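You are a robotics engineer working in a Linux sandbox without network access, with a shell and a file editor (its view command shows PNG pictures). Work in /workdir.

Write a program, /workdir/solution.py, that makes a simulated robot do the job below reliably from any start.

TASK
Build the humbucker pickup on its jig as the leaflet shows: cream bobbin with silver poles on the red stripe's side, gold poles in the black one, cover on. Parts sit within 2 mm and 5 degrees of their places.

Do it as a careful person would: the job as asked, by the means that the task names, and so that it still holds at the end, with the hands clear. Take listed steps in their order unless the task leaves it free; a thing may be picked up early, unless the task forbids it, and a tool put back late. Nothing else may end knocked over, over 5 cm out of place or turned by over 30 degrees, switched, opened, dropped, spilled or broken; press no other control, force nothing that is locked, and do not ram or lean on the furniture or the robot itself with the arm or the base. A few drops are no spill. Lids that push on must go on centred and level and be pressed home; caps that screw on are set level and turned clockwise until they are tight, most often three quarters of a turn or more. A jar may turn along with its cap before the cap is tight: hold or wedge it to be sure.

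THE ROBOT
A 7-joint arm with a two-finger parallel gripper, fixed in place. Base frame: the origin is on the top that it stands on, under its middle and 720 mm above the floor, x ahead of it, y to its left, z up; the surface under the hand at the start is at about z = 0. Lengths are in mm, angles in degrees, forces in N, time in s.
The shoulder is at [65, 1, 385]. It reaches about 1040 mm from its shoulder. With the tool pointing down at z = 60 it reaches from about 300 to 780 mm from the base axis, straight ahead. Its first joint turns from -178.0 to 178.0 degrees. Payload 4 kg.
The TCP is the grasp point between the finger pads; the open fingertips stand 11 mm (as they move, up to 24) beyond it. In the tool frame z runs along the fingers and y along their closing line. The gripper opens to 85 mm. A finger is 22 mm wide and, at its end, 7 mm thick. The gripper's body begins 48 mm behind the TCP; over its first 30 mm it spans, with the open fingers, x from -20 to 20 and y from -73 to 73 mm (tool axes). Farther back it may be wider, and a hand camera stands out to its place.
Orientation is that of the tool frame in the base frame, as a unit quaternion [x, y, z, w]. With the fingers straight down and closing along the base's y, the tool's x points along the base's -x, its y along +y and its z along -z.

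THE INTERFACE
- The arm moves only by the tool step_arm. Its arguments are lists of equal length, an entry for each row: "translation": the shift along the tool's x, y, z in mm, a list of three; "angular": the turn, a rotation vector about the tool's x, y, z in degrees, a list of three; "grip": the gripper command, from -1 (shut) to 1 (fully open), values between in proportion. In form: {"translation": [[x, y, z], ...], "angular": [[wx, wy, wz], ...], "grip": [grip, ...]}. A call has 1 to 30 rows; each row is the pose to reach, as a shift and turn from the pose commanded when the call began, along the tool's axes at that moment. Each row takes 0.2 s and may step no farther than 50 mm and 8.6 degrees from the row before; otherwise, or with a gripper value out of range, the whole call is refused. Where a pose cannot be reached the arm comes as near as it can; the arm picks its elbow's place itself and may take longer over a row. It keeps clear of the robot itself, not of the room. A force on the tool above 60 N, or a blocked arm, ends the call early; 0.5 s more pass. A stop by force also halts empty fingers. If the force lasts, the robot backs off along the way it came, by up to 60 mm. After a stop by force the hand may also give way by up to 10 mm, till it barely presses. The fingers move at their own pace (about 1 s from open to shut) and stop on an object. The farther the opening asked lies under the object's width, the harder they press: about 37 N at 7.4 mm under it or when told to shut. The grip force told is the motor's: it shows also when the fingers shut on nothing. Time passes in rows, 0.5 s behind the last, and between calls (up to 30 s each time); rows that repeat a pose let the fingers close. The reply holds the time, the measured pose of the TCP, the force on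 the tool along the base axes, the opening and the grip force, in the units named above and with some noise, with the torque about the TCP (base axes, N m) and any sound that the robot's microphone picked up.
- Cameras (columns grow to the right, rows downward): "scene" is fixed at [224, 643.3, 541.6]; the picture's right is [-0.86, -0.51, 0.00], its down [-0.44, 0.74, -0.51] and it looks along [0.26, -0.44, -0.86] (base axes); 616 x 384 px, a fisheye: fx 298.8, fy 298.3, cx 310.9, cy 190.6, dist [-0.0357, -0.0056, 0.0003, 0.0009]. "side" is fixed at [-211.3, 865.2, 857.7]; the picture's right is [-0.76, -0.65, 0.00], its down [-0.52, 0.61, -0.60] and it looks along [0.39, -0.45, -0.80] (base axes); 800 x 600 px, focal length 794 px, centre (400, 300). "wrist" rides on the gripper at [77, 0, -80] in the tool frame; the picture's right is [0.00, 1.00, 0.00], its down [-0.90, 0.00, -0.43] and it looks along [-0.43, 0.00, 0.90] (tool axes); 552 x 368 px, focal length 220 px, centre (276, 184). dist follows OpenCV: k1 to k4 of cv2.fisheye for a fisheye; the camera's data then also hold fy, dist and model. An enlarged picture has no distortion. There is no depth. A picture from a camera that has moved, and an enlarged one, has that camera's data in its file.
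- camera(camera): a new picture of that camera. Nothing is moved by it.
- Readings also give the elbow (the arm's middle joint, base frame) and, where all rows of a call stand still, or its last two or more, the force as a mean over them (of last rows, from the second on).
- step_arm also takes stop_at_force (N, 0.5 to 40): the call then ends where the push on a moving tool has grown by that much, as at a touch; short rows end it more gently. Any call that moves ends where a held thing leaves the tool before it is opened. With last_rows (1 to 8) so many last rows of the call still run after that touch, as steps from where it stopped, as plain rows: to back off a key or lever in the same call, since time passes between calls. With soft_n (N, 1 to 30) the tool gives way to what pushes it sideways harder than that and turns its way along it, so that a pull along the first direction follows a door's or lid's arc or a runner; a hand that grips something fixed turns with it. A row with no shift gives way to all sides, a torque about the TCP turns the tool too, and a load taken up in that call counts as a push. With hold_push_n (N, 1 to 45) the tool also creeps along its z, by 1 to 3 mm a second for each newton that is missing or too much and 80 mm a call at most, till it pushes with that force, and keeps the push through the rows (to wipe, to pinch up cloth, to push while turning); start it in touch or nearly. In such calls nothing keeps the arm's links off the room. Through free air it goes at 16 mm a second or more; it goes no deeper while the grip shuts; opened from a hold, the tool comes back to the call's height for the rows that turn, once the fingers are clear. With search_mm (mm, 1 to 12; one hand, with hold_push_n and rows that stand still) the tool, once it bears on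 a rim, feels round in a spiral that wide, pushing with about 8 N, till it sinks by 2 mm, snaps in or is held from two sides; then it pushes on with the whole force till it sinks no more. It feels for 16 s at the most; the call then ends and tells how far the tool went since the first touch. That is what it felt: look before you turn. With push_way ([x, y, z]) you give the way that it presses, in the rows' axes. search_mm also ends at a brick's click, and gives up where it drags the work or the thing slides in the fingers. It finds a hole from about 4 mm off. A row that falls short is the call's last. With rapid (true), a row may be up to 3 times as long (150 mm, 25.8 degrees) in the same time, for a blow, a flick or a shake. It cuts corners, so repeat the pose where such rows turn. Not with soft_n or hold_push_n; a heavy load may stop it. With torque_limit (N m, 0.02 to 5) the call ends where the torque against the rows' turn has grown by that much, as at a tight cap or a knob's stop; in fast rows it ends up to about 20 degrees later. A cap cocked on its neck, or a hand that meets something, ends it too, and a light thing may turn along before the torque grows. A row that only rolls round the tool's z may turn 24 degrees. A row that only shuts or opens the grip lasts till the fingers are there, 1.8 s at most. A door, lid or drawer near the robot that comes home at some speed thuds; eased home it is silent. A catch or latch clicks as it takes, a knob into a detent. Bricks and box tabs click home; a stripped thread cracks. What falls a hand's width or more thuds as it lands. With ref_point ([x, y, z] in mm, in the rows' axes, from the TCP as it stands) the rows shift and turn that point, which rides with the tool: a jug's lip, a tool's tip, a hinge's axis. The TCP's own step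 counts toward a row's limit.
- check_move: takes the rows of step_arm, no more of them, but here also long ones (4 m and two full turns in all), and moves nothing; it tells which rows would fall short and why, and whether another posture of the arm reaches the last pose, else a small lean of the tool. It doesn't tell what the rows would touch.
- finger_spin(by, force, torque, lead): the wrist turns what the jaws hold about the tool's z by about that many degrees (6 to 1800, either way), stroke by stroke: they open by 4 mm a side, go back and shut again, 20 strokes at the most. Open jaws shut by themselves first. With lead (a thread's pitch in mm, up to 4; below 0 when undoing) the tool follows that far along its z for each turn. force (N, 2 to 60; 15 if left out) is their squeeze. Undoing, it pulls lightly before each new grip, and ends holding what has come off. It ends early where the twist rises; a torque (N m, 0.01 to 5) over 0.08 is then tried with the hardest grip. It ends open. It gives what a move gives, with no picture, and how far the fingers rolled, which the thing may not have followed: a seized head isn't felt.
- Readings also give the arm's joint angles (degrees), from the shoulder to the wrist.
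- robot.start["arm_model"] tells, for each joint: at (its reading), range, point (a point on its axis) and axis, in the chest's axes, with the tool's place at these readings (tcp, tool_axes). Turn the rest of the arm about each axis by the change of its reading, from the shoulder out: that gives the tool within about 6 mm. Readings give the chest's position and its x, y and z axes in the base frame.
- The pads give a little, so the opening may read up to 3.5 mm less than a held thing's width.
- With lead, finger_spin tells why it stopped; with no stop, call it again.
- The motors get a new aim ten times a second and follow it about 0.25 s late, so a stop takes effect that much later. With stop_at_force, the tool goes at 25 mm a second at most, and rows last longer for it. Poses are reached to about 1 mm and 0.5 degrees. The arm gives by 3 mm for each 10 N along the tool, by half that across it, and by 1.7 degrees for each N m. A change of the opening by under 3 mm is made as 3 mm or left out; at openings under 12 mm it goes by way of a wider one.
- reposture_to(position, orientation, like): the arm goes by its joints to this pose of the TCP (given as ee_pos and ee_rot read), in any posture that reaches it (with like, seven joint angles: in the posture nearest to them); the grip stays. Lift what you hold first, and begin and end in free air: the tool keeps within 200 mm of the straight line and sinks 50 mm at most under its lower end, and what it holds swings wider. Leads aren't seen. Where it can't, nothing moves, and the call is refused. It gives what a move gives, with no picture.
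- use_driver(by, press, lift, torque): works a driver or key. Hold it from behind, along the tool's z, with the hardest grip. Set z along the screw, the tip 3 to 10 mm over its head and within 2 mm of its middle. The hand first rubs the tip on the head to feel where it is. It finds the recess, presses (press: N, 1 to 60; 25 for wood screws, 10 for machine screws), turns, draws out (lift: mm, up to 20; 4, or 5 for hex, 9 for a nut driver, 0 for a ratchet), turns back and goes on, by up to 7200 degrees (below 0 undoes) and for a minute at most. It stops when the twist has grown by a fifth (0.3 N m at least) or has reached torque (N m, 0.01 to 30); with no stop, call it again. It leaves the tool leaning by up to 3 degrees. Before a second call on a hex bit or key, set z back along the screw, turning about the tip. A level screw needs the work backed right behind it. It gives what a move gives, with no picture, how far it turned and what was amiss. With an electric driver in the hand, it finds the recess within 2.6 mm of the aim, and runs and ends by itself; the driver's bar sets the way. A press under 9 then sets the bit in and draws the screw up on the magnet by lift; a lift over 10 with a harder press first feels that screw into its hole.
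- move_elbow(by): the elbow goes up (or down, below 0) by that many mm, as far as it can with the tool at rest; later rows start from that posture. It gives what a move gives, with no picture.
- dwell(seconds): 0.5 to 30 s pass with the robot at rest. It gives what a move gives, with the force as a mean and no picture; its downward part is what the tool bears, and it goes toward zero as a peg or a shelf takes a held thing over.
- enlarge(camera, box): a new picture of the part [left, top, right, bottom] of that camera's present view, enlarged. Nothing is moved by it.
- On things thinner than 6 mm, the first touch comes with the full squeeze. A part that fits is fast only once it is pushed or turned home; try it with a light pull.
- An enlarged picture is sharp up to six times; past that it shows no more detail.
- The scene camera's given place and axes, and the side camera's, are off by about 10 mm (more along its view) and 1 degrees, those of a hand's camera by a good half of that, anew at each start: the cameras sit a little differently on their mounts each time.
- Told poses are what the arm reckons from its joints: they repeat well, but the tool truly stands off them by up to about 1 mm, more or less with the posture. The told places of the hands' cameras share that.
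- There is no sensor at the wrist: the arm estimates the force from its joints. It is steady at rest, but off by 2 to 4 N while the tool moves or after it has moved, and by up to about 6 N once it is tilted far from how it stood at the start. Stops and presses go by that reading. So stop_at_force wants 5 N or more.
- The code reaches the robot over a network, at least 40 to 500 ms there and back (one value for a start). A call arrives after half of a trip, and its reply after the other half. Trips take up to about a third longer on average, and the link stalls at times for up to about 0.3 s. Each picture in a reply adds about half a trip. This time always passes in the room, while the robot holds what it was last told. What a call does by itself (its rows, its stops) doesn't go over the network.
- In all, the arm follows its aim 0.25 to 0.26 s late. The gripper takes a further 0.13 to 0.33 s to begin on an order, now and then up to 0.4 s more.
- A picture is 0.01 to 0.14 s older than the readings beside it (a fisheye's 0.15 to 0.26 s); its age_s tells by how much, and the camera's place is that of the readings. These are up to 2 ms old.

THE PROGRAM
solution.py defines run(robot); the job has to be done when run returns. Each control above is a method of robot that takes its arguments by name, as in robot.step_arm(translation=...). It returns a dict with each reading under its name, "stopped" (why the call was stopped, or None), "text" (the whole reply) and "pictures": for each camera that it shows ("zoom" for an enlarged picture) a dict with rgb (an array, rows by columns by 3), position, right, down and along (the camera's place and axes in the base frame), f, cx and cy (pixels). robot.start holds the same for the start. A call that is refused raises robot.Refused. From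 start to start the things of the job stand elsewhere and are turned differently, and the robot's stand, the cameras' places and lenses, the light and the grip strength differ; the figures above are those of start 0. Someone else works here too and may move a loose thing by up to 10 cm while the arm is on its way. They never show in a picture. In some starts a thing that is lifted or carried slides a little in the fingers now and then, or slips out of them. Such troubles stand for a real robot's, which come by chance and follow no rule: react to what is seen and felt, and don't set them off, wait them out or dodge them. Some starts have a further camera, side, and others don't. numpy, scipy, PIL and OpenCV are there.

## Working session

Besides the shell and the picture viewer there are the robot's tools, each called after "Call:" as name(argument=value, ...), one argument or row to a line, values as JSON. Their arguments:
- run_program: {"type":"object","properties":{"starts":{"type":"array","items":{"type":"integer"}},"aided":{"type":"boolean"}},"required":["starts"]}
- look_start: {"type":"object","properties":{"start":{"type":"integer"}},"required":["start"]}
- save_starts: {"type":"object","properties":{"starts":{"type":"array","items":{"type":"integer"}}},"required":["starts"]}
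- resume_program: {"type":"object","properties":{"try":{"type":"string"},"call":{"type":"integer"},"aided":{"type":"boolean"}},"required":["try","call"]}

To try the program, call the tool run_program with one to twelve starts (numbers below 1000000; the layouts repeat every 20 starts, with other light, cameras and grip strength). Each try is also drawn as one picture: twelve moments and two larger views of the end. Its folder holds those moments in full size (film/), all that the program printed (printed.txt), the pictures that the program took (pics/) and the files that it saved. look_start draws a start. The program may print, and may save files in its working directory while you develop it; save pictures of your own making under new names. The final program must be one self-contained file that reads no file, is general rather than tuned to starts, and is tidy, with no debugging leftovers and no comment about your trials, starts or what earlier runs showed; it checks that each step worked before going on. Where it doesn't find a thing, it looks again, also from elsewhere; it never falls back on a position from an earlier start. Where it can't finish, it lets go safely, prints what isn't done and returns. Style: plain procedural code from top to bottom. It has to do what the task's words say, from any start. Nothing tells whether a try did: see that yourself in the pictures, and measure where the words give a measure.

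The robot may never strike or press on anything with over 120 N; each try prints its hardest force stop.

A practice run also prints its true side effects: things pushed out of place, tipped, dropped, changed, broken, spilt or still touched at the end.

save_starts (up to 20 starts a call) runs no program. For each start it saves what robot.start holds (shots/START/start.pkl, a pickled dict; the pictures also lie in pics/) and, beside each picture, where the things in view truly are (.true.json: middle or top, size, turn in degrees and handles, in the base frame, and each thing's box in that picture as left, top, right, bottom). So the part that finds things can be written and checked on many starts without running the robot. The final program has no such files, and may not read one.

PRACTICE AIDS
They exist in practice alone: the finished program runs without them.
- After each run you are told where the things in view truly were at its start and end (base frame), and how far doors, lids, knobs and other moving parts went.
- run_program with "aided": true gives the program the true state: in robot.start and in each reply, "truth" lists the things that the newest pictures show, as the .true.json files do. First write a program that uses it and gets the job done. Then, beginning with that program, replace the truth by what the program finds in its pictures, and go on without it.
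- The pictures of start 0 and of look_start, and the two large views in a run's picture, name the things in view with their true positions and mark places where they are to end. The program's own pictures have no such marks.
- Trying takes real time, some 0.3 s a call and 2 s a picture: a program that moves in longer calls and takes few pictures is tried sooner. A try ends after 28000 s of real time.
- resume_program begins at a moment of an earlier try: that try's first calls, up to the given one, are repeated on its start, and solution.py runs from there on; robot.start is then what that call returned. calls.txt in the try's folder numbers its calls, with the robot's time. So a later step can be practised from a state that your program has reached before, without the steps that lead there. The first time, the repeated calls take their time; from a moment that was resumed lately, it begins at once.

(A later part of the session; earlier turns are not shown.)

```bash
cd /workdir && cat src/7_parts.py src/8_planning.py
```

```text
# ---------------------------------------------------------------- finding loose parts

# A lying pole: its rim and streaks, and crosswise strokes past its ends that count against longer edges.
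POLE_SIDE = np.vstack([rectangle(0, 0, 0, SIZE["pole"][2], 2 * POLE_RADIUS, 1, 1)]
                      + [segment((-8, y, 0), (8, y, 0), 8) for y in (-2.5, 0, 2.5)]
                      + [segment((x, -6, 0), (x, 6, 0), 5) for x in (-19, -16, -13, 13, 16, 19)])
FACES = {"plate": np.vstack([PLATE_RIM, PLATE_HOLES]), "bobbin": BOBBIN_FACE,
         "cover": np.vstack([COVER_RIM, COVER_HOLES])}


def bobbin_name(views, pose):
    """Tells cream from black by the face's brightness against the whole picture's."""
    face = apply(pose, [(x, y, 0) for x in (-19.2, 0, 19.2) for y in (-6, 0, 6)])
    shades = [colour[1] / np.median(view.rgb[..., 1]) for view in views
              if (colour := colour_at(view, face)) is not None]
    return "cream bobbin" if min(shades, default=0) > 1.1 else "black bobbin"


def goldness(views, pose):
    """How much less blue the pole reflects than the things round it do."""
    skin = apply(pose, np.vstack([arc(0, 0, z, 3, 12)[:, :3] for z in (-1, -3, -6, -9, -12, -15)]))
    around = apply(shift(*middle_of("pole", pose)), arc(0, 0, 0, 17, 24)[:, :3])
    values = []
    for view in views:
        rgb = [sample(view.rgb, to_pixels(view, apply(inv(view.pose), points))) for points in (skin, around)]
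        yellow = [np.log((colours[:, 1] + 8) / (colours[:, 2] + 8)) for colours in rgb]
        values.append(np.percentile(yellow[0], 70) - np.median(yellow[1]))
    return float(np.mean(values))


def as_part(shape, pose, quality, views):
    if shape == "pole":
        name = "gold pole" if goldness(views, pose) > 0.3 else "silver pole"
    else:
        name = bobbin_name(views, pose) if shape == "bobbin" else {"plate": "baseplate", "cover": "cover"}[shape]
    return SimpleNamespace(name=name, shape=shape, pose=pose, quality=quality, close_up=False, step=None)


def overlap(part, other):
    core = apply(part.pose, [(x * (SIZE[part.shape][0] - 10), 0, -z * SIZE[part.shape][2])
                             for x in (-0.5, -0.25, 0, 0.25, 0.5) for z in (0.2, 0.5, 0.8)])
    return distances(part_blocks(other.shape, other.pose)[:1], core).min() < (2 if part.shape == "pole" else 0)


def within(frame, half_size, part, margin=0.0):
    return (np.abs(apply(inv(frame), middle_of(part.shape, part.pose))[:2]) < np.add(half_size, margin)).all()


def best_apart(parts):
    """Of parts that would take up the same room, keeps the one that is seen best."""
    kept = []
    for part in sorted(parts, key=lambda part: (part.shape == "pole", -part.quality)):
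        if not any(overlap(part, other) for other in kept):
            kept.append(part)
    return kept


def fit_flat_part(shape, guess, views):
    """The best fit of a flat part near this guess, at whatever height and lean it lies."""
    ray = guess[:3, 3] - views[0].pose[:3, 3]
    best = guess, 0.0
    for roll, rise in product((0, -22, 22), (0, -7, 7)):
        start = shift(*ray / ray[2] * rise) @ guess @ turn(x=roll)
        best = max(best, fit(shape, start, views, (5, 5, 6, 12, 8, 4), (4, 3, 2, 1.5, 1, 0.7)),
                   key=lambda result: result[1])
        if best[1] > 0.83:
            break
    return best


def levelled(cell, part):
    """Takes the small errors of height and lean out of a part that lies flat on a level floor."""
    length, width, height = SIZE[part.shape]
    middle = middle_of(part.shape, part.pose)
    if part.shape == "pole" and tilt_of(part.pose) > 78:
        floor = floor_height(cell, apply(part.pose, [(0, 0, -3), (0, 0, 3 - height)])).max()
        if abs(middle[2] - POLE_RADIUS - floor) < 3:
            heading = yaw_of(part.pose @ turn(y=-90))
            part.pose = shift(*middle[:2], floor + POLE_RADIUS) @ turn(z=heading) @ turn(y=90) @ shift(z=height / 2)
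    elif part.shape != "pole" and tilt_of(part.pose) < 8:
        sole = box_points((-length / 2.8, -width / 6, 0), (length / 2.8, width / 6, 0), 3)
        floor = floor_height(cell, apply(part.pose, sole)).max()
        if abs(part.pose[2, 3] - height - floor) < 2.5:
            part.pose = shift(*part.pose[:2, 3], floor + height) @ turn(z=yaw_of(part.pose))
    return part


def find_flat_parts(cell, views, frame, half_size, levels):
    """The loose baseplate, bobbins and cover in the patch, with their tops near one of these heights."""
    found = []
    shapes = {step.shape for step in missing(cell)} & set(FACES)
    for shape, level, pair in product(sorted(shapes), levels, (views, views[::-1])):
        grid = plan_grid(frame, np.add(half_size, 40), 1.2, level - 4 * (shape == "plate"))
        score, yaws = match(softened(edge_field(pair[0], grid)[0], 0.8), FACES[shape], 1.2, range(0, 180, 3))
        for index in peaks(score, 10, 0.28, 3):
            guess = SimpleNamespace(shape=shape, pose=shift(*grid[index]) @ turn(z=yaw_of(frame) + yaws[index]))
            if not any(part.quality > 0.8 and overlap(guess, part) for part in found):
                found.append(as_part(shape, *fit_flat_part(shape, guess.pose, pair), views))
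    return [levelled(cell, part) for part in found if part.quality > 0.5 and within(frame, half_size, part, 15)
            and not any(overlap(part, built) for built in cell.built)]


def pole_quality(pose, views):
    """How well all views bear out a pole: its outline, and its top face or the streaks along its side."""
    outlines, marks = [], []
    for view in views:
        if not in_sight(view, apply(pose, [(0, 0, 0), (0, 0, -10)])).all():
            return 0.0
        own, score = fit("pole", pose, [view], (0.6, 0.6, 0, 0, 0, 0), (0.8, 0.5), shift(*middle_of("pole", pose)))
        outlines.append(score)
        if tilt_of(pose) < 10:
            marks.append(support("pole top", own, [view]))
        else:
            streaks = [support("streaks", own @ shift(z=z), [view]) for z in (0, -20, 20)]
            marks.append(streaks[0] - max(0, *streaks[1:]) / 2)
    return (np.mean(outlines) + min(marks)) / 2


def fit_pole(guess, views):
    spread = (1.5, 1.5, 0.5, 0, 0, 0) if tilt_of(guess) < 10 else (2, 2, 2, 8, 8, 8)
    pose = fit("pole", guess, views, spread, (2, 1.5, 1, 0.7, 0.5), shift(*middle_of("pole", guess)))[0]
    return pose, pole_quality(pose, views)


def pole_guesses(cell, views, frame, half_size):
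    """Poses of what may be poles, standing, lying or leaning on the surfaces in the patch."""
    step, length = 0.85, SIZE["pole"][2]
    ground = plan_grid(frame, half_size, step, 0)
    free = ~behind_leaflet(cell, ground)
    surface = np.maximum(floor_height(cell, ground), covered_height(cell, ground)).astype(np.float32)
    lowest, highest = (near(surface, np.ones((21, 21))) for near in (cv2.erode, cv2.dilate))

    def search(edges, height, yaws, allowed, least):
        if not (allowed & free).any():
            return []
        grid = plan_grid(frame, half_size, step, height)
        scores, angles = zip(*(match(softened(edge_field(view, grid)[0], 0.6), edges, step, yaws) for view in views))
        yaw = yaw_of(frame) + np.angle(np.exp(2j * np.radians(angles)).sum(0), deg=True) / 2
        score = (np.mean(scores, axis=0) + np.min(scores, axis=0)) / 2 * (allowed & free)
        return [(index, shift(*grid[index]) @ turn(z=yaw[index])) for index in peaks(score, 6 / step, least, 8)]

    for level in np.unique(surface):
        allowed = cv2.dilate((surface == level).astype(np.uint8), np.ones((7, 7))) > 0
        for _, guess in search(POLE_TOP, level + length, [0], allowed, 0.2):
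            yield guess
    for level in np.arange(0, surface.max() + 2.3, 4.5):
        allowed = (lowest < level + 2.3) & (highest > level - 2.3)
        for index, guess in search(POLE_SIDE, level + POLE_RADIUS, range(0, 180, 12), allowed, 0.2):
            for lean in (0, -35, 35) if highest[index] > lowest[index] else (0,):
                pose = guess @ turn(y=90 + lean) @ shift(z=length / 2)
                if support("streaks", pose, views) > 0.2:
                    yield pose


def known_rings(cell):
    """The middles of the holes and of the fitted poles' tops, which can pass for a loose pole's top."""
    rings = [apply(cell.board, (*hole, RACK_TOP)) for hole in RACK_HOLES]
    rings += [part.pose[:3, 3] for part in cell.built if part.shape == "pole"]
    for part in cell.loose + cell.built:
        rows = {"bobbin": (0,), "cover": (-ROW_Y, ROW_Y)}.get(part.shape, ())
        rings += [apply(part.pose, (x, y, 0)) for x in HOLES_X for y in rows]
    return np.array(rings)


def off_line(points, view, target):
    """How near the line of sight to the target passes any of the points."""
    eye = view.pose[:3, 3]
    return min((norm(np.cross(point - eye, target - eye)) / norm(target - eye) for point in points), default=np.inf)


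def find_poles(cell, views, frame, half_size):
    """The poles in the patch, without those that would stick in something or repeat a clearer one."""
    solid = fixtures(cell) + [b for part in cell.loose + cell.built if part.shape != "pole"
                              for b in part_blocks(part.shape, part.pose)]
    fits = [fit_pole(guess, views) for guess in pole_guesses(cell, views, frame, half_size)]
    found = []
    for pose, quality in sorted(fits, key=lambda result: -result[1]):
        if quality < 0.25 or distances(solid, apply(pose, [(0, 0, z) for z in (-3, -6, -9)])).min() < 3:
            continue
        if tilt_of(pose) < 10 and all(off_line(known_rings(cell), view, pose[:3, 3]) < 2 for view in views):
            continue
        clearer = [middle_of("pole", part.pose) for part in found]
        if all(off_line(clearer, view, middle_of("pole", pose)) > 6 for view in views):
            found.append(levelled(cell, as_part("pole", pose, quality, views)))
    return best_apart(found)


def missing(cell):
    return [step for step in STEPS if not any(part.step is step for part in cell.built)]


def shortfall(cell, name, least_quality):
    """How many of the parts of this name that are still needed have not been seen that well."""
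    return (sum(step.name == name for step in missing(cell))
            - sum(part.name == name and part.quality > least_quality for part in cell.loose))


def inspect(cell, patches, half_size, height, slant=0.35, levels=(21, 35, 50)):
    """Looks at these patches of the bench, and renews what is known of the loose parts in them."""
    set_opening(cell, FULL_OPENING)
    seen = []
    for frame in patches:
        try:
            seen.append((look_twice(cell, frame, np.add(half_size, 14), height, slant), frame, half_size))
        except Trouble:
            rise(cell, 150)
    cell.loose = [part for part in cell.loose
                  if not any(within(frame, half_size, part, -3) for _, frame, _ in seen)]
    for patch in seen:
        cell.loose = best_apart(cell.loose + find_flat_parts(cell, *patch, levels))
    for patch in seen:
        cell.loose = best_apart(cell.loose + find_poles(cell, *patch))
    cell.loose = [part for part in cell.loose if part.quality > 0.45 or shortfall(cell, part.name, part.quality) > 0]


def patch_at(cell, point):
    return shift(*point[:2], 15) @ turn(z=yaw_of(cell.board))


def look_closely(cell, point, shape):
    half_size, height = ((50, 38), 150) if shape == "pole" else ((80, 60), 200)
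    inspect(cell, [patch_at(cell, point)], half_size, height)
    for part in cell.loose:
        part.close_up |= within(patch_at(cell, point), half_size, part, -3)


def survey(cell):
    """Looks over the board and the bench round it; from other places and wider each time."""
    if cell.surveys < 2:
        xs, ys, slant = (205, 0, -205), (-115, 65), 0.35 - 0.1 * cell.surveys
    else:
        xs, ys, slant = np.array((300, 100, -100, -300)) + cell.surveys % 2 * 40, (-215, -40, 110), 0.45
    patches = [cell.board @ shift(x, y, 15) for row, y in enumerate(ys) for x in xs[::(-1) ** row]]
    inspect(cell, patches, (105, 92), 250, slant, (21, 35, 50) if cell.surveys else (21,))
    cell.surveys += 1


def look_for(cell, step, point):
    """Looks round this point, and wider if a part for this step has gone from there."""
    look_closely(cell, point, step.shape)
    if shortfall(cell, step.name, 0.33) > 0:
        inspect(cell, [patch_at(cell, point)], (112, 105), 270)


# ---------------------------------------------------------------- planning grasps and placings

GRIP_DEPTHS = {"plate": (6, 4, 2.4), "bobbin": (8, 5, 3.5), "pole": (8, 6, 4.2), "cover": (9, 6, 4)}
ENGAGEMENT = {"plate": 8.7, "bobbin": 10.0, "pole": 14.0, "cover": 14.0}
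PAD_HALF_WIDTH, TURNING_LEAN = 11.0, 50.0
REGRASP_COST = 6.0


def hand_gap(blocks, openings, tools):
    return min(clearance(blocks, hand_balls(opening), tools) for opening in openings)


def squared(shape, in_hand):
    """The pose in the hand that a part takes once the jaws have shut on it."""
    middle = middle_of(shape, in_hand)
    up = in_hand[:3, 2] * (-1 if in_hand[2, 2] > 0 else 1)
    pitch = np.degrees(np.arctan2(-up[0], -up[2]))
    return shift(middle[0], 0, middle[2]) @ turn(y=pitch) @ turn(x=180) @ shift(z=SIZE[shape][2] / 2)


def upright_grasps(part):
    """Costs and poses of the fingertips for taking a part from above."""
    height = SIZE[part.shape][2]
    if part.shape == "pole":
        yaws, alongs, rolls = range(0, 360, 15), (0, -5, 5), (0,)
    else:
        yaws, alongs = (0, 180), (0, -12, 12, -24, 24)
        rolls = range(-35, 36, 5) if tilt_of(part.pose) > 4 else (0, -6, 6, -12, 12)
    for yaw, along, roll, pitch in product(yaws, alongs, rolls, (0, -8, 8, -16, 16, -24, 24)):
        askew = abs(roll) > 8
        depths = [height / 2 + more for more in (5, 3.5, 2, 0.5)] if askew else GRIP_DEPTHS[part.shape]
        for rank, depth in enumerate(depths):
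            cost = abs(pitch) / 10 + abs(roll) / 5 + abs(along) / max(alongs) * 1.5 + rank * 0.7
            yield cost, askew, (part.pose @ turn(z=yaw) @ shift(along, 0, -height / 2) @ turn(x=roll)
                                @ shift(z=height / 2 - depth) @ turn(y=pitch) @ turn(x=180))


def lying_grasps(part):
    """The same for a pole that lies or leans: at a slant by one end, to turn it upright, else square on."""
    middle = middle_of("pole", part.pose)
    for end, facing, (rank, below) in product((1, -1), (0, 180), enumerate((3.7, 3.0))):
        axis = part.pose[:3, 2] * end
        slope = np.degrees(np.arcsin(axis[2]))
        along_pole = shift(*middle) @ turn(z=np.degrees(np.arctan2(axis[1], axis[0]))) @ turn(y=-slope)
        for lean, corner in product((TURNING_LEAN, TURNING_LEAN + 10, TURNING_LEAN - 5), (4.5, 6, 3)):
            if lean - slope <= TURNING_LEAN + 3:
                cost = abs(lean - TURNING_LEAN) / 8 + abs(corner - 4.5) / 3 + rank + facing / 90
                yield cost, True, (along_pole @ shift(corner, 0, -below) @ turn(y=lean) @ shift(-PAD_HALF_WIDTH)
                                   @ turn(z=180 - facing) @ turn(x=180))
        for lean, along in product((0, 10, 20), (0, 4, 8)):
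            yield (5 + lean / 10 + along / 5 + rank, True,
                   along_pole @ shift(along, 0, -below) @ turn(y=lean) @ turn(z=facing) @ turn(x=180))


def grasps(cell, part, seat):
    """Plans for taking the part, the best first; those that can seat it at once are preferred."""
    width = SIZE[part.shape][1]
    lying = part.shape == "pole" and tilt_of(part.pose) > 10
    plans = []
    for cost, regrasp, tips in (lying_grasps if lying else upright_grasps)(part):
        goal = tips @ shift(z=-tip_reach(width))
        away = np.array([0, 0, 1]) - goal[:3, 1] * goal[2, 1]
        stop = shift(*away / norm(away) * 34) @ goal
        turning = abs(to_polar(goal)[5] - to_polar(cell.aim)[5]) / 400
        cost += strain(goal) + turning + REGRASP_COST * regrasp
        plans.append(SimpleNamespace(cost=cost, goal=goal, stop=stop, regrasp=regrasp))
    others, itself = obstacles(cell, without=part), part_blocks(part.shape, part.pose)[:1]

    def surcharge(plan):
        way = line_to(plan.stop, plan.goal, 12)
        if strain(plan.stop, 10) == np.inf or hand_gap(others, [width], plan.goal) < 0.6:
            return np.inf
        gaps = {width + spare: min(hand_gap(others, [width + spare], way) + 0.5, 3.5,
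                                   hand_gap(itself, [width + spare], plan.goal) - 0.5) for spare in (6, 10, 15)}
        plan.opening = max(gaps, key=gaps.get)
        if gaps[plan.opening] < 1.1:
            return np.inf
        later = 3.0 * sum(alike(plan.goal, mishap, 15, 20) for mishap in cell.mishaps)
        if not plan.regrasp:
            in_hand = squared(part.shape, inv(plan.goal) @ part.pose)
            later += min([REGRASP_COST] + [placing.cost for placing in placings(cell, part, in_hand, seat)])
        return max(0, 3.5 - gaps[plan.opening]) / 2 + later

    return cheapest(plans, surcharge)


def placings(cell, part, in_hand, seat):
    """Plans for bringing a held part to its seat; play tells how far over it the fingers must stop."""
    width = SIZE[part.shape][1]
    blocks, plans = obstacles(cell, without=part), []
    for yaw in (0, 180, 90, -90) if part.shape == "pole" else (0, 180):
        seated = seat @ turn(z=yaw) @ inv(in_hand)
        if tilt_of(seated) > 30 or strain(seated) == np.inf:
            continue
        for play in np.arange(-3, ENGAGEMENT[part.shape] - 3.9):
            goal = shift(z=play) @ seated
            if hand_gap(blocks, [width, width + 5], goal) > 0.5:
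                plans.append(SimpleNamespace(cost=strain(seated) + (abs(yaw) == 90) * 1.5, yaw=yaw, play=play,
                                             goal=goal, stop=shift(z=ENGAGEMENT[part.shape] + 14) @ seated))
                break
    return sorted(plans, key=lambda plan: plan.cost)


def resting_places(cell, part):
    """Plans for setting a held part down on a free stretch of the board, upright if the hand can."""
    length, width, height = SIZE[part.shape]
    upright = tilt_of(part.in_hand) < 95 - TURNING_LEAN + 3
    lie = shift(z=height) if upright else shift(z=POLE_RADIUS) @ turn(y=90) @ shift(z=height / 2)
    if not upright and (lie @ inv(part.in_hand))[2, 2] > 0:
        lie = lie @ turn(z=180)
    raised = obstacles(cell)[2:]
    load = load_balls(part.shape, part.in_hand)
    plans = []
    for x, y in product(range(-230, 231, 20), range(-70, 71, 14)):
        spot = cell.board @ shift(x, y, BOARD_TOP)
        room = min(distances(raised, apply(spot, (0, 0, 3))), 270 - abs(x), 112 - abs(y))
        radius = to_polar(spot)[0]
        cost = (max(0, 45 + length / 3 - room) / 8 + abs(radius - (420 if upright else 500)) / 120
                + norm(spot[:2, 3] - cell.aim[:2, 3]) / 400)
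        for yaw in range(0, 360, 30 if upright else 180) if room > width / 2 + 14 else ():
            goal = spot @ turn(z=yaw) @ lie @ inv(part.in_hand)
            if (np.abs(apply(inv(cell.board) @ goal, load[:, :3])[:, :2]) < (260, 100)).all():
                plans.append(SimpleNamespace(cost=cost + strain(goal) + abs(to_polar(goal)[5]) / 180,
                                             goal=goal, stop=shift(z=30) @ goal))

    def surcharge(plan):
        gap = min(hand_gap(raised, [width + 12], plan.goal), clearance(raised, load, plan.goal) - 6)
        return max(0, 12 - gap) / 4 if gap > 4 else np.inf

    return cheapest(plans, surcharge)
```

```bash
cd /workdir && cat src/9_job.py; cat dev_common.py dev_job.py; cat t15.py; cat lg.sh; cat ed.py
```

```text
# ---------------------------------------------------------------- watching the build

SEEN_WELL = {"plate": 0.4, "bobbin": 0.5, "pole": 0.3, "cover": 0.35}


def surround(shape, pose, margin):
    """The corners of a box round a part."""
    length, width, height = SIZE[shape]
    length = 113 if shape == "plate" else length
    return apply(pose, list(product((-length / 2 - margin, length / 2 + margin),
                                    (-width / 2 - margin, width / 2 + margin), (-height - margin, margin))))


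def seat_of(cell, step):
    """Where the step's part belongs. Parts have play on their pins, so a pole goes by its own bobbin."""
    for host in cell.built:
        if step.shape == "pole" and host.shape == "bobbin" and host.step.place[1] == step.place[1]:
            return host.pose @ shift(*np.subtract(step.place, host.step.place))
    return cell.jig @ shift(*step.place)


def move_jig(cell, jig):
    for part in cell.built:
        part.pose = jig @ inv(cell.jig) @ part.pose
    cell.jig = jig


def fit_jig(cell, views):
    """Measures the jig and the parts on it anew; tells whether it is still about where it was."""
    shape = [("jig", np.eye(4))] + [(part.shape, shift(*part.step.place)) for part in cell.built
                                    if part.shape != "pole"]
    hidden = hidden_by(cell.built + cell.loose + ([cell.held] if cell.held else []))
    jig = best_fit(shape, [cell.jig @ shift(x) for x in (0, -2, 2)], views, (1.5, 1.5, 0, 0, 0, 1),
                   (2, 1.5, 1, 0.7, 0.5), hidden=hidden)[0]
    alone, quality = fit("jig", jig, views, (1, 1, 1.5, 0.7, 0.7, 0.5), (2, 1.5, 1, 0.7), hidden=hidden)
    if quality < 0.55 or norm(alone[:2, 3] - jig[:2, 3]) > 2.5:
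        return False
    cell.jig = jig
    for part in sorted(cell.built, key=lambda part: part.shape == "pole"):
        part.pose = seat_of(cell, part.step)
        if part.shape == "bobbin":
            pose, quality = fit("bobbin", part.pose, views, (1, 1, 0.7, 0, 0, 1), (1.5, 1, 0.7, 0.5, 0.4), hidden=hidden)
            part.pose = pose if quality > SEEN_WELL["bobbin"] else part.pose
    return True


def track_jig(cell):
    """The same from where the hand is."""
    return fit_jig(cell, [snap(cell, corners_of(cell.jig @ shift(z=JIG_BASE), (82, 52)))])


def look_at_jig(cell):
    """Two views of the jig, which is searched for if it has been moved."""
    for _ in range(3):
        views = look_twice(cell, cell.jig @ shift(z=35), (85, 55), 170, 0.45)
        if fit_jig(cell, views):
            return views
        yaw = yaw_of(cell.board)
        overview = look(cell, cell.jig, (190, 150), (0, 0, 330), (yaw - 90, yaw + 90, yaw, yaw + 180))
        for _, jig in jig_candidates(overview, cell.jig, (150, 150), 1.2)[:1]:
            move_jig(cell, fit("jig", jig, [overview], (3, 3, 0, 0, 0, 3), (3, 2, 1.5, 1))[0])
    raise Trouble("the jig is not where it was")


def fills_hole(seat, views):
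    """Tells a pole from its empty hole: seen at a slant, the pole's raised top hides the hole's far rim."""
    eyes = [apply(inv(seat), view.pose[:3, 3]) for view in views]
    view, eye = max(zip(views, eyes), key=lambda pair: norm(pair[1][:2]) / pair[1][2])
    beyond = np.degrees(np.arctan2(-eye[1], -eye[0]))

    def contrast(z, radius, slack):
        edges = transformed(inv(view.pose) @ seat, arc(0, 0, z, radius, 12, beyond - 40, beyond + 40))
        offsets = np.linspace(-slack, slack, 7) * view.focal[0] / edges[0, 2]
        _, _, crosswise, lengthwise = edge_profiles(view, edges, offsets)
        return np.median(crosswise - lengthwise, axis=0).max()

    return contrast(-0.3, 4.5, 0.8) > contrast(-4.9, 4.9, 0.5) + 0.01


def seen_at_seat(cell, step, views):
    """The part that these views show in or just over the step's seat, or None."""
    spread = (0.3, 0.3, 2, 0, 0, 0) if step.shape == "pole" else (0.8, 0.8, 1.5, 2, 2, 0.8)
    hidden = hidden_by([part for part in cell.built if part.step is not step])
    seat = seat_of(cell, step)
    pose, quality = best_fit(step.shape, [seat @ shift(z=z) for z in (0, 3, 6, 9, 12, 14)], views, spread,
                             (1.5, 1, 0.7, 0.5), hidden=hidden)
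    height = pose[2, 3] - seat[2, 3]
    if quality < SEEN_WELL[step.shape] or height < -2.5:
        return None
    if step.shape == "pole" and height < 2 and not fills_hole(seat, views):
        return None
    return as_part(step.shape, pose, quality, views)


def accept(cell, step, part):
    """Counts the step as done if this is its part and it sits at its seat."""
    if part is None or part.name != step.name:
        return False
    off = to_vector(inv(seat_of(cell, step)) @ part.pose)
    if norm(off[:2]) > 1.8 or off[2] > 1.8 or norm(off[3:]) > 3.5:
        return False
    part.step, part.pose = step, seat_of(cell, step)
    cell.loose = [other for other in cell.loose if not (other.shape == part.shape and overlap(other, part))]
    cell.built.append(part)
    return True


def examine(cell, shape):
    """Looks from both ends at what is in the seats for parts of this shape."""
    set_opening(cell, FULL_OPENING)
    views = look_at_jig(cell)
    for step in STEPS:
        if step.shape == shape:
            cell.built = [part for part in cell.built if part.step is not step]
            part = seen_at_seat(cell, step, views)
            if not accept(cell, step, part) and part is not None:
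                part.close_up = True
                cell.loose = best_apart(cell.loose + [part])


# ---------------------------------------------------------------- handling a part

def is_gripping(cell):
    return cell.held is not None and cell.reading["grip_width"] > SIZE[cell.held.shape][1] - 3.6


def check_grip(cell):
    if not is_gripping(cell):
        raise Trouble(f"the {cell.held.name} is not in the fingers")


def confirm(cell, part):
    """Looks at the part from just over it; returns how far it stands off what was thought."""
    view = snap(cell, surround(part.shape, part.pose, 6))
    upright_pole = part.shape == "pole" and tilt_of(part.pose) < 10
    guesses = [shift(x, y) @ part.pose for x, y in ((0, 0), (2, 0), (-2, 0), (0, 2), (0, -2))]
    pose, quality = best_fit(part.shape, guesses, [view], (2, 2, 0, 0, 0, 0 if upright_pole else 3),
                             (2, 1.5, 1, 0.7, 0.5), shift(*middle_of(part.shape, part.pose)),
                             hidden_by([other for other in cell.loose + cell.built if other is not part]))
    if part.shape == "pole":
        quality = max(quality, pole_quality(pose, [view]))
    if quality < SEEN_WELL[part.shape] or as_part(part.shape, pose, quality, [view]).name != part.name:
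        raise Trouble(f"the {part.name} is not where it was seen")
    change, part.pose = pose @ inv(part.pose), pose
    return change


def pick(cell, part, step):
    """Takes the part and lifts it; tells whether it has to be set down and taken anew."""
    width = SIZE[part.shape][1]
    cell.mishaps.append(part.pose)
    set_opening(cell, width + 10)
    plan = travel(cell, grasps(cell, part, seat_of(cell, step)))
    cell.mishaps[-1] = plan.goal
    set_opening(cell, plan.opening)
    change = confirm(cell, part)
    stop, goal = change @ plan.stop, change @ plan.goal
    away = (stop - goal)[:3, 3] / norm((stop - goal)[:3, 3])
    sinking = tip_reach(width) - tip_reach(plan.opening)
    on_floor = hand_gap(fixtures(cell), [width], shift(*away * -1.5) @ goal) < 0
    glide(cell, stop)
    stopped = glide(cell, shift(*away * (-sinking - 3) * on_floor) @ goal, 3, stop_at_force=7)
    if (cell.tool - goal)[:3, 3] @ away > 2.5:
        glide(cell, stop)
        raise Trouble(f"the fingers met something on their way to the {part.name}")
    if stopped:
        glide(cell, shift(*away * (sinking + 0.7)) @ cell.tool)
    set_opening(cell, width - 8)
    part.in_hand = squared(part.shape, inv(cell.tool) @ part.pose)
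    cell.loose.remove(part)
    cell.held = part
    check_grip(cell)
    askew = abs(cell.reading["grip_width"] - width) > 1.5
    glide(cell, shift(z=30) @ cell.aim, 8)
    check_grip(cell)
    cell.mishaps.pop()
    return plan.regrasp or askew


def measure_in_hand(cell):
    """Finds how the part sits in the fingers, where it may have slid or swung; tells whether it could."""
    check_grip(cell)
    part = cell.held
    part.pose = cell.tool @ part.in_hand
    view = snap(cell, surround(part.shape, part.pose, 7))
    pads = view.tool @ shift(z=tip_reach(SIZE[part.shape][1]) - 4)
    guesses = [pads @ shift(slide, 0, sink) @ turn(y=swing) @ inv(pads) @ view.tool @ part.in_hand
               for slide, sink, swing in sorted(product((0, -4, 4), (0, 4), (0, -10, 10)), key=np.count_nonzero)]
    pose, quality = best_fit(part.shape, guesses, [view], (2, 0.6, 1, 1, 2, 0.7), (2.5, 1.5, 1, 0.7, 0.5, 0.4), pads)
    if quality > SEEN_WELL[part.shape]:
        part.pose, part.in_hand = pose, inv(view.tool) @ pose
    return quality > SEEN_WELL[part.shape]


def let_go(cell):
    """Opens the fingers a little and lifts them off the part."""
    cell.held = None
    cell.doubt = cell.tool[:3, 3]
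    set_opening(cell, cell.reading["grip_width"] + 6)
    glide(cell, shift(z=45) @ cell.aim, 8)


def set_down(cell):
    """Puts the held part on a free stretch of the board."""
    part = cell.held
    measure_in_hand(cell)
    plan = travel(cell, resting_places(cell, part))
    resting = plan.goal @ part.in_hand
    measure_in_hand(cell)
    goal = resting @ inv(part.in_hand)
    glide(cell, shift(z=12) @ goal, 6)
    if glide(cell, shift(z=-4) @ goal, 2, stop_at_force=6):
        glide(cell, shift(z=0.5) @ cell.tool)
    check_grip(cell)
    part.pose, part.close_up = resting, False
    cell.loose.append(part)
    let_go(cell)
    cell.doubt = resting[:3, 3]


def lower_in(cell, plan, seat, by_feel):
    """Lowers the held part onto its seat, feeling round for the holes if asked; tells whether it is well in."""
    def is_in():
        check_grip(cell)
        return (cell.tool @ cell.held.in_hand)[2, 3] - seat[2, 3] < max(plan.play, 0) + 2

    glide(cell, plan.stop)
    glide(cell, shift(z=-10) @ plan.stop, 5)
    check_grip(cell)
    glide(cell, plan.goal, 1.2, stop_at_force=8)
    if by_feel and not is_in():
        send(cell, [cell.aim] * 3, hold_push_n=8, search_mm=4, push_way=(-cell.aim[2, :3]).tolist())
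        if plan.play > 0:
            glide(cell, shift(z=1) @ cell.aim)
    return is_in()


def insert(cell, step):
    """Brings the held part over its seat, aims it by sight, lowers it until it is well in, and lets go."""
    part = cell.held
    plan = travel(cell, placings(cell, part, part.in_hand, seat_of(cell, step)))
    for attempt in range(3):
        if not measure_in_hand(cell):
            raise Trouble(f"the {part.name} does not sit well in the fingers")
        if not track_jig(cell):
            raise Trouble("the jig is not where it was")
        plans = [again for again in placings(cell, part, part.in_hand, seat_of(cell, step)) if again.yaw == plan.yaw]
        if not plans:
            break
        plan = plans[0]
        if lower_in(cell, plan, seat_of(cell, step), attempt > 0):
            let_go(cell)
            return
        glide(cell, shift(z=plan.stop[2, 3] - cell.aim[2, 3]) @ cell.aim, 6)
    raise Trouble(f"the {part.name} does not go in")


# ---------------------------------------------------------------- the job

MOST_TRIES = 24


def choose(cell, name):
    """The loose part of this name that is easiest to take."""
    if not any(part.name == name for part in cell.loose):
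        survey(cell)

    def difficulty(part):
        mishaps = sum(norm(mishap[:2, 3] - part.pose[:2, 3]) < 25 for mishap in cell.mishaps)
        return mishaps + (tilt_of(part.pose) > 10) * 0.3 - part.quality

    stock = [part for part in cell.loose if part.name == name]
    if not stock:
        raise Trouble(f"no {name} was found")
    return min(stock, key=difficulty)


def try_step(cell, step):
    """Fits the step's part, or else gets nearer to that; cell.doubt is left at where to look next."""
    part = choose(cell, step.name)
    cell.doubt = middle_of(part.shape, part.pose)
    if not part.close_up and (tilt_of(part.pose) > 4 or part.quality < 0.4):
        return
    if pick(cell, part, step):
        set_down(cell)
        return
    insert(cell, step)
    if not (track_jig(cell) and accept(cell, step, seen_at_seat(
            cell, step, [snap(cell, surround(step.shape, seat_of(cell, step), 12))]))):
        raise Trouble(f"the {step.name} is not seen at its seat")
    if not any(other.name == step.name for other in missing(cell)):
        examine(cell, step.shape)
    if any(other is step for other in missing(cell)):
        raise Trouble(f"the {step.name} is not seated")
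    cell.doubt = None


def clear_up(cell, step):
    """Frees the hand, and looks at the place where things may have changed."""
    if is_gripping(cell):
        if not track_jig(cell):
            look_at_jig(cell)
        set_down(cell)
    elif cell.held:
        let_go(cell)
    rise(cell, 110)
    if norm(cell.doubt[:2] - cell.jig[:2, 3]) < 60:
        examine(cell, step.shape)
    if shortfall(cell, step.name, 0.33) > 0 or norm(cell.doubt[:2] - cell.jig[:2, 3]) >= 60:
        look_for(cell, step, cell.doubt)
    cell.doubt = None


def build(cell):
    """Works through the leaflet's steps; whatever goes wrong is looked at and tried again."""
    step, tries = None, 0
    while missing(cell):
        step, tries = missing(cell)[0], tries + 1 if missing(cell)[0] is step else 0
        if tries == MOST_TRIES:
            raise Trouble(f"the {step.name} could not be fitted")
        try:
            if cell.doubt is None:
                try_step(cell, step)
            else:
                clear_up(cell, step)
        except Trouble as trouble:
            print(f"Trying again: {trouble}.")


def run(robot):
    cell = new_cell(robot)
    try:
        find_station(cell)
        survey(cell)
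        build(cell)
        print("The pickup is built.")
    except (Trouble, robot.Refused) as trouble:
        print(f"Stopped: {trouble}. Not fitted: {', '.join(step.name for step in missing(cell))}.")
        if is_gripping(cell):
            glide(cell, shift(z=24 - cell.aim[2, 3]) @ cell.aim, 4, stop_at_force=6)
            let_go(cell)
    rise(cell, 180)

# ================================================================ dev hooks
import pickle, time, traceback
np.set_printoptions(precision=2, suppress=True, linewidth=200)
def log(*a):
    with open('log.txt', 'a') as f: print(*a, file=f)
def P(pose): return f"{pose[:3,3].round(1)} yaw {yaw_of(pose):.1f} tilt {tilt_of(pose):.1f}"
def pack(view):
    return dict(rgb=view.rgb.astype(np.uint8), told=view.told, pose=view.pose, tool=view.tool, opening=view.opening, focal=view.focal, centre=view.centre)
_send = send
def send(cell, poses, **options):
    s = _send(cell, poses, **options); r = cell.reading
    log(f"   send n{len(poses)} t{r['clock']} {P(poses[-1])} err {(cell.tool[:3,3]-poses[-1][:3,3]).round(1)} F{r['force']} w{r['grip_width']} q{[round(a) for a in r['joint angles']]}", options or '', s or '')
    return s
_arm_can = arm_can
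def arm_can(cell, poses):
    stride = int(np.ceil(len(poses) / 28))
    try: t = cell.robot.check_move(**as_rows(cell, poses[::-stride][::-1]))["text"]
    except cell.robot.Refused as e: t = f'fall short: refused {e}'
    if 'fall short' in t: log('   CHECK', P(poses[-1]), t[:260])
    return 'fall short' not in t

# ---- dev: log of the whole job
SHOTS = []; EVENTS = []; CTX = []
def truth_near(cell, name, point):
    best = None
    for t in cell.reading.get('truth', []) or []:
        if all(w in t['name'] for w in name.split()) and 'centre' in t:
            d = np.subtract(point, t['centre'])
            if best is None or norm(d) < norm(best[0]): best = d, t
    return '' if best is None else f" | off truth {best[0].round(1)} yaw {best[1].get('yaw')} tilt {best[1].get('tilt')}"
def PP(cell, part):
    return f"{part.name} q{part.quality:.2f} {P(part.pose @ turn(y=-90 * (part.shape == 'pole' and tilt_of(part.pose) > 45)))}{' LYING' * int(tilt_of(part.pose) > 45)}" + truth_near(cell, part.name, middle_of(part.shape, part.pose))
_snap = snap
def snap(cell, corners):
    v = _snap(cell, corners); v.index = len(SHOTS)
    SHOTS.append(dict(pack(v), ctx=list(CTX), truth=cell.reading.get('truth')))
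    log(f"   snap #{v.index} {CTX[-1:]} f{v.focal[0]:.0f}")
    return v
_fit = fit
def fit(shape, guess, views, spread, reaches, frame=None, hidden=None):
    pose, q = _fit(shape, guess, views, spread, reaches, frame, hidden)
    if CTX and CTX[-1] in LOGGED_FITS:
        log(f"     fit {shape if isinstance(shape, str) else 'assembly'} #{[v.index for v in views]} q{q:.2f} moved {to_vector(inv(guess) @ pose)}")
        EVENTS.append(dict(ctx=CTX[-1], shape=shape, guess=guess, pose=pose, q=q, views=[v.index for v in views]))
    return pose, q
LOGGED_FITS = {'confirm', 'measure_in_hand', 'fit_jig', 'seen_at_seat'}
def traced(name, after=None):
    f = globals().get(name)
    if f is None: return
    def g(cell, *a, **k):
        CTX.append(name); t0 = time.process_time()
        log(f"{' ' * (len(CTX) - 1)}> {name} t{cell.reading['clock']}", *[x.name if hasattr(x, 'name') else x for x in a if hasattr(x, 'name') or isinstance(x, str)])
        try:
            r = f(cell, *a, **k)
        except Trouble as e:
            log(f"{' ' * (len(CTX) - 1)}! {name}: {e}"); raise
        finally:
            CTX.pop()
        if after: after(cell, r, *a)
        if time.process_time() - t0 > 3: log(f"{' ' * len(CTX)}  ({name} cpu {time.process_time() - t0:.0f})")
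        return r
    globals()[name] = g
def show_loose(cell, *_):
    for p in sorted(cell.loose, key=lambda p: p.name): log('    loose', PP(cell, p))
traced('find_station', lambda c, r: log('station', P(c.jig), '| board', P(inv(c.jig) @ c.board), '| leaflet', P(inv(c.jig) @ c.leaflet), '| mount', to_vector(c.mount), truth_near(c, 'jig', apply(c.jig, (0, 0, 24)))))
traced('inspect', show_loose)
traced('lower_in', lambda c, r, plan, seat, feel: log('    lowered', r, 'feel' if feel else '', 'play', plan.play, 'off', (inv(seat) @ c.tool @ c.held.in_hand)[:3, 3]))
traced('confirm', lambda c, r, p: log('    confirmed', PP(c, p)))
traced('measure_in_hand', lambda c, r: log('    in hand', r, to_vector(c.held.in_hand @ turn(x=180)), PP(c, c.held)))
traced('fit_jig', lambda c, r, *_: log('    jig', r, P(c.jig), truth_near(c, 'jig', apply(c.jig, (0, 0, 24)))))
traced('seen_at_seat', lambda c, r, s, *_: log('    at seat', None if r is None else f'{to_vector(inv(seat_of(c, s)) @ r.pose)} ' + PP(c, r)))
for _name in 'survey pick insert set_down try_step clear_up let_go look_closely look_for examine look_at_jig press_home'.split(): traced(_name)
_travel = travel
def travel(cell, plans):
    plan = _travel(cell, plans)
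    extra = {k: (round(float(v), 1) if not isinstance(v, (bool, np.bool_)) else v) for k, v in vars(plan).items() if np.ndim(v) == 0}
    if CTX[-1:] != ['inspect'] and CTX[-1:] != ['find_station']: log('    plan', extra, 'goal', P(plan.goal))
    return plan
_new_cell = new_cell
def new_cell(robot):
    global CELL
    CELL = _new_cell(robot); return CELL
_run = run
def run(robot):
    try: _run(robot)
    except Exception: log(traceback.format_exc()); print('CRASH')
    c = CELL
    log('END t', c.reading['clock'], 'cpu', round(time.process_time()), 'built', len(c.built), 'shots', len(SHOTS))
    pickle.dump(dict(shots=SHOTS, events=EVENTS, jig=c.jig, board=c.board, leaflet=c.leaflet, mount=c.mount), open('job.pkl', 'wb'))
import re,glob,sys,numpy as np
np.set_printoptions(precision=2,suppress=True,linewidth=200)
tot={}
for f in sorted(g for p in sys.argv[1:] for g in glob.glob(f'/workdir/runs/{p}*/log.txt')):
    name=None; out=[]
    for l in open(f):
        m=re.match(r' > insert t\S+ (.*)',l)
        if m: name=m[1].strip(); k=0
        m=re.match(r'\s+plan .*\'play\'.*yaw (\S+) tilt (\S+)',l)
        if m: yaw,tilt=float(m[1]),float(m[2])
        m=re.match(r'\s+jig True \[.*\] yaw (\S+)',l)
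        if m: jy=float(m[1])
        m=re.match(r'\s+lowered (\w+) (feel)? ?play (\S+) off \[(.*)\]',l)
        if m:
            off=np.array(m[4].split(),float); ok=m[1]=='True'; rel=(yaw-jy+180)%360-180
            key=(name.split()[-1],k); tot.setdefault(key,[0,0]); tot[key][ok]+=1
            if not ok or k: out.append(f"{name[:8]}#{k} {'ok' if ok else 'MISS'} rel{rel:.0f} tilt{tilt:.0f} {off}")
            k+=1
    print(f.split('/')[-2],*out,sep='\n     ' if out else '')
print(tot)
#!/bin/bash
# lg.sh run [pattern]: short log
grep -v "^   send\|snap #\|     fit \|cpu [0-9]*)" /workdir/runs/$1/log.txt | cut -c1-${W:-200}
def sub(f,a,b):
    f='/workdir/src/'+[n for n in sorted(__import__('os').listdir('/workdir/src')) if n.startswith(str(f))][0] if isinstance(f,int) else f
    s=open(f).read(); assert s.count(a)==1,(f,s.count(a),a); open(f,'w').write(s.replace(a,b))
def func(f,name,new):
    import re,os
    f='/workdir/src/'+[n for n in sorted(os.listdir('/workdir/src')) if n.startswith(str(f))][0]
    s=open(f).read(); m=re.search(r'^def '+name+r'\(.*?(?=^\S(?<![\)\]])|\Z)',s[0:],re.S|re.M) 
    i=re.search(r'^def '+name+r'\(',s,re.M).start()
    m=re.compile(r'\n\n\n(?=\S)|\n*\Z').search(s,i); j=m.start()
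    if new.strip(): s=s[:i]+new.strip('\n')+s[j:]
    else: s=s[:i]+s[m.end():]
    open(f,'w').write(s)
```

```bash
cd /workdir && python3 t15.py 017; ls runs | tail -20; for s in 3 35 25; do echo == $s; cat runs/017_start$s/printed.txt; done
```

```text
017_start11
     black bo#0 MISS rel-180 tilt0 [-0.12  0.5   9.57]
     black bo#1 ok rel-180 tilt0 [ 0.58 -0.15  5.81]
     silver p#0 MISS rel180 tilt0 [-0.43  0.07 13.8 ]
     silver p#1 ok rel180 tilt0 [ 3.36 -0.74  3.42]
     silver p#0 MISS rel-180 tilt0 [ 0.11 -0.18 12.82]
     silver p#1 ok rel-180 tilt0 [1.56 0.63 3.24]
     silver p#0 MISS rel-180 tilt0 [-0.42  0.03 12.8 ]
     silver p#1 ok rel-180 tilt0 [-0.17 -0.01  4.14]
     gold pol#0 MISS rel-179 tilt0 [-0.06  0.53 13.45]
     gold pol#1 ok rel-179 tilt0 [-0.23  0.82  3.65]
017_start14
     silver p#0 MISS rel180 tilt0 [-0.22  0.22 13.66]
     silver p#1 ok rel180 tilt0 [ 0.2  -0.64  3.95]
017_start16
     silver p#0 MISS rel-180 tilt0 [-0.29 -0.18 13.27]
     silver p#1 ok rel-180 tilt0 [ 0.67 -0.    4.22]
     silver p#0 MISS rel180 tilt0 [-0.19 -0.27 13.1 ]
     silver p#1 ok rel180 tilt0 [0.18 0.01 3.81]
     gold pol#0 MISS rel180 tilt0 [-0.43  0.51 13.77]
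     gold pol#1 ok rel180 tilt0 [ 0.61 -0.2   4.11]
017_start17
     black bo#0 MISS rel0 tilt0 [0.24 0.18 9.17]
     black bo#1 ok rel0 tilt0 [ 0.13 -0.31  5.04]
017_start18
     silver p#0 MISS rel180 tilt0 [-0.54 -0.22 13.85]
     silver p#1 ok rel180 tilt0 [2.95 0.37 3.25]
     silver p#0 MISS rel180 tilt0 [-0.6  -0.34 13.34]
     silver p#1 ok rel180 tilt0 [ 3.83 -2.97  1.59]
     gold pol#0 MISS rel179 tilt0 [-0.32  0.16 13.31]
     gold pol#1 ok rel179 tilt0 [ 3.19 -0.83  2.99]
017_start25
     silver p#0 MISS rel180 tilt0 [-0.4   0.01 13.65]
     silver p#1 ok rel180 tilt0 [ 3.05 -2.18  3.4 ]
     silver p#0 MISS rel-180 tilt0 [ 0.23  0.38 13.26]
     silver p#1 ok rel-180 tilt0 [2.37 1.   2.65]
     gold pol#0 MISS rel180 tilt0 [-0.31 -0.19 13.71]
     gold pol#1 ok rel180 tilt0 [ 2.53 -1.36  3.91]
     gold pol#0 MISS rel-180 tilt0 [ 0.16  0.18 13.57]
     gold pol#1 ok rel-180 tilt0 [ 0.03 -0.21  3.73]
017_start27
     gold pol#0 MISS rel-180 tilt0 [-0.16  0.18 13.22]
     gold pol#1 ok rel-180 tilt0 [ 2.46 -1.91  4.18]
     gold pol#0 MISS rel180 tilt0 [-0.3   0.17 13.06]
     gold pol#1 ok rel180 tilt0 [ 0.19 -0.76  5.2 ]
     gold pol#0 MISS rel-180 tilt0 [-0.07 -0.33 12.83]
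     gold pol#1 ok rel-180 tilt0 [ 0.4  -0.27  4.81]
017_start29
017_start3
     silver p#0 MISS rel180 tilt0 [-0.71 -0.24 13.68]
     silver p#1 ok rel180 tilt0 [ 0.75 -0.31  3.95]
     silver p#0 MISS rel-180 tilt0 [-0.48  0.28 13.36]
     silver p#1 ok rel-180 tilt0 [0.21 0.03 4.39]
     gold pol#0 MISS rel180 tilt0 [-0.37 -0.13 13.58]
017_start32
017_start35
     cream bo#0 MISS rel-180 tilt0 [-0.25  0.54 11.2 ]
     cream bo#1 ok rel-180 tilt0 [-0.15 -0.18  0.31]
     black bo#0 MISS rel-180 tilt0 [0.04 0.37 8.82]
     black bo#1 ok rel-180 tilt0 [ 0.04 -0.01  6.19]
017_start39
{('baseplate', 0): [0, 12], ('bobbin', 0): [4, 20], ('bobbin', 1): [0, 4], ('pole', 0): [21, 76], ('pole', 1): [0, 20], ('cover', 0): [0, 12]}
013_start2
013_start3
013_start4
013_start5
013_start6
013_start8
014_start3
016_start3
017_start11
017_start14
017_start16
017_start17
017_start18
017_start25
017_start27
017_start29
017_start3
017_start32
017_start35
017_start39
== 3
Trying again: the jig is not where it was.
The pickup is built.
== 35
Trying again: no free way was found.
The pickup is built.
== 25
Trying again: the black bobbin is not where it was seen.
Trying again: the silver pole is not seen at its seat.
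The pickup is built.
```

```bash
cd /workdir && for s in 3 35 25; do echo == $s; W=170 ./lg.sh 017_start$s | grep -n -B7 -A9 '^ *! ' | head -70; done
```

```text
== 3
249-    jig True [130.6 420.9   0. ] yaw -90.3 tilt 0.0  | off truth [ 0.6  0.9 -0. ] yaw -90.0 tilt 0
250-  > lower_in t524.5
251-    lowered False  play 4.0 off [-0.37 -0.13 13.58]
252-  > measure_in_hand t533.0
253-    in hand True [-0.31  0.27 16.19  0.1   0.37 -0.  ] gold pole q0.68 [141.9 430.7  78.8] yaw 89.8 tilt 0.2 | off truth [ 0.9 -0.3 -0.8] yaw -110.0 tilt 0
254-  > fit_jig t533.0
255-    jig False [130.6 420.9   0. ] yaw -90.3 tilt 0.0  | off truth [ 0.6  0.9 -0. ] yaw -90.0 tilt 0
256: ! insert: the jig is not where it was
257:! try_step: the jig is not where it was
258-> clear_up t533.0 gold pole
259- > fit_jig t533.0
260-    jig False [130.6 420.9   0. ] yaw -90.3 tilt 0.0  | off truth [ 0.6  0.9 -0. ] yaw -90.0 tilt 0
261- > look_at_jig t533.0
262-    plan {'cost': 0.3} goal [ 84.5 497.6 125. ] yaw -0.3 tilt 0.0
263-    plan {'cost': 0.3} goal [ 83.9 344.6 125. ] yaw -0.3 tilt 0.0
264-  > fit_jig t544.3
265-    jig True [130.5 420.5   0. ] yaw -90.2 tilt 0.0  | off truth [ 0.5  0.5 -0. ] yaw -90.0 tilt 0
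266- > set_down t544.3
== 35
76-    at seat None
77-> try_step t194.4 black bobbin
78- > pick t194.4 black bobbin black bobbin
79-    plan {'cost': 0.7, 'regrasp': False, 'opening': 31.0} goal [ -75.1 -331.5   42.2] yaw -151.8 tilt 0.0
80-  > confirm t201.4 black bobbin
81-    confirmed black bobbin q0.92 [ -74.6 -331.5   23.2] yaw -151.7 tilt 0.0 | off truth [1.4 0.5 0.1] yaw -152.0 tilt 0
82- > insert t210.2 black bobbin
83: ! insert: no free way was found
84:! try_step: no free way was found
85-> clear_up t210.2 black bobbin
86- > fit_jig t210.2
87-    jig False [  99.3 -423.8    0. ] yaw 135.1 tilt 0.0  | off truth [ 0.3  0.2 -0. ] yaw 135.0 tilt 0
88- > look_at_jig t210.2
89-    plan {'cost': 0.0} goal [  77.8 -336.9  125. ] yaw -134.9 tilt 0.0
90-    plan {'cost': 0.0} goal [ 186.3 -444.9  125. ] yaw -134.9 tilt 0.0
91-  > fit_jig t218.9
92-    jig True [  99.3 -423.5    0. ] yaw 135.2 tilt 0.0  | off truth [ 0.3  0.5 -0. ] yaw 135.0 tilt 0
93- > set_down t218.9
== 25
83-    loose silver pole q0.69 [186.2 603.5  27.8] yaw -90.0 tilt 0.0 | off truth [ 0.2  0.5 -0.7] yaw -26.0 tilt 0
84-    loose silver pole q0.63 [ 22.5 703.7  19.1] yaw -90.0 tilt 0.0 | off truth [ 0.5  0.7 -0.4] yaw -174.0 tilt 0
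85-    loose silver pole q0.60 [241.6 722.4  28.1] yaw -90.0 tilt 0.0 | off truth [ 0.6  0.4 -0.4] yaw -139.0 tilt 0
86-> try_step t157.8 black bobbin
87- > pick t157.8 black bobbin black bobbin
88-    plan {'cost': 14.3, 'regrasp': True, 'opening': 36.0} goal [303.  353.   34.7] yaw 94.3 tilt 0.9
89-  > confirm t175.2 black bobbin
90:  ! confirm: the black bobbin is not where it was seen
91: ! pick: the black bobbin is not where it was seen
92:! try_step: the black bobbin is not where it was seen
93-> clear_up t175.2 black bobbin
94- > look_for t176.5 black bobbin
95-  > look_closely t176.5 bobbin
96-   > inspect t176.5
97-    loose black bobbin q0.89 [328.1 384.   14.2] yaw 83.8 tilt 0.0 | off truth [0.1 1.  0.1] yaw -96.0 tilt 0
98-    loose cover q0.91 [271.2 610.3  25. ] yaw -84.1 tilt 0.0 | off truth [0.2 0.3 0. ] yaw -84.0 tilt 0
99-    loose gold pole q0.78 [199.3 687.2  28. ] yaw -90.0 tilt 0.0 | off truth [ 0.3  0.2 -0.5] yaw 35.0 tilt 0
100-    loose gold pole q0.69 [ 94.3 491.4  28.1] yaw -90.0 tilt 0.0 | off truth [ 0.3  0.4 -0.4] yaw 43.0 tilt 0
101-    loose gold pole q0.60 [ 73.7 666.5   4.8] yaw -7.5 tilt 0.0 LYING | off truth [ 0.3  0.8 -0.2] yaw 87.0 tilt 90
--
238-  > lower_in t400.6
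239-    lowered True  play 6.0 off [0.07 0.09 6.52]
240-  > let_go t406.3
241- > fit_jig t409.8
242-    jig True [180.4 470.7   0. ] yaw -90.0 tilt 0.0  | off truth [0.4 0.7 0. ] yaw -90.0 tilt 0
243- > seen_at_seat t409.8 silver pole
244-    at seat None
245:! try_step: the silver pole is not seen at its seat
246-> clear_up t409.8 silver pole
247- > examine t409.8 pole
248-  > look_at_jig t412.5
249-    plan {'cost': 0.3} goal [134.  394.2 125. ] yaw -0.0 tilt 0.0
250-    plan {'cost': 0.3} goal [134.1 547.2 125. ] yaw -0.0 tilt 0.0
251-   > fit_jig t418.5
252-    jig True [180.1 470.6   0. ] yaw -90.1 tilt 0.0  | off truth [0.1 0.6 0. ] yaw -90.0 tilt 0
253-  > seen_at_seat t418.5 silver pole
254-    at seat [ 0.24 -0.31 -0.54  0.    0.    0.  ] silver pole q0.75 [169.3 499.6  50.9] yaw -90.2 tilt 0.0 | off truth [ 0.3  0.6 -0.6] yaw 43.0 tilt 0
```

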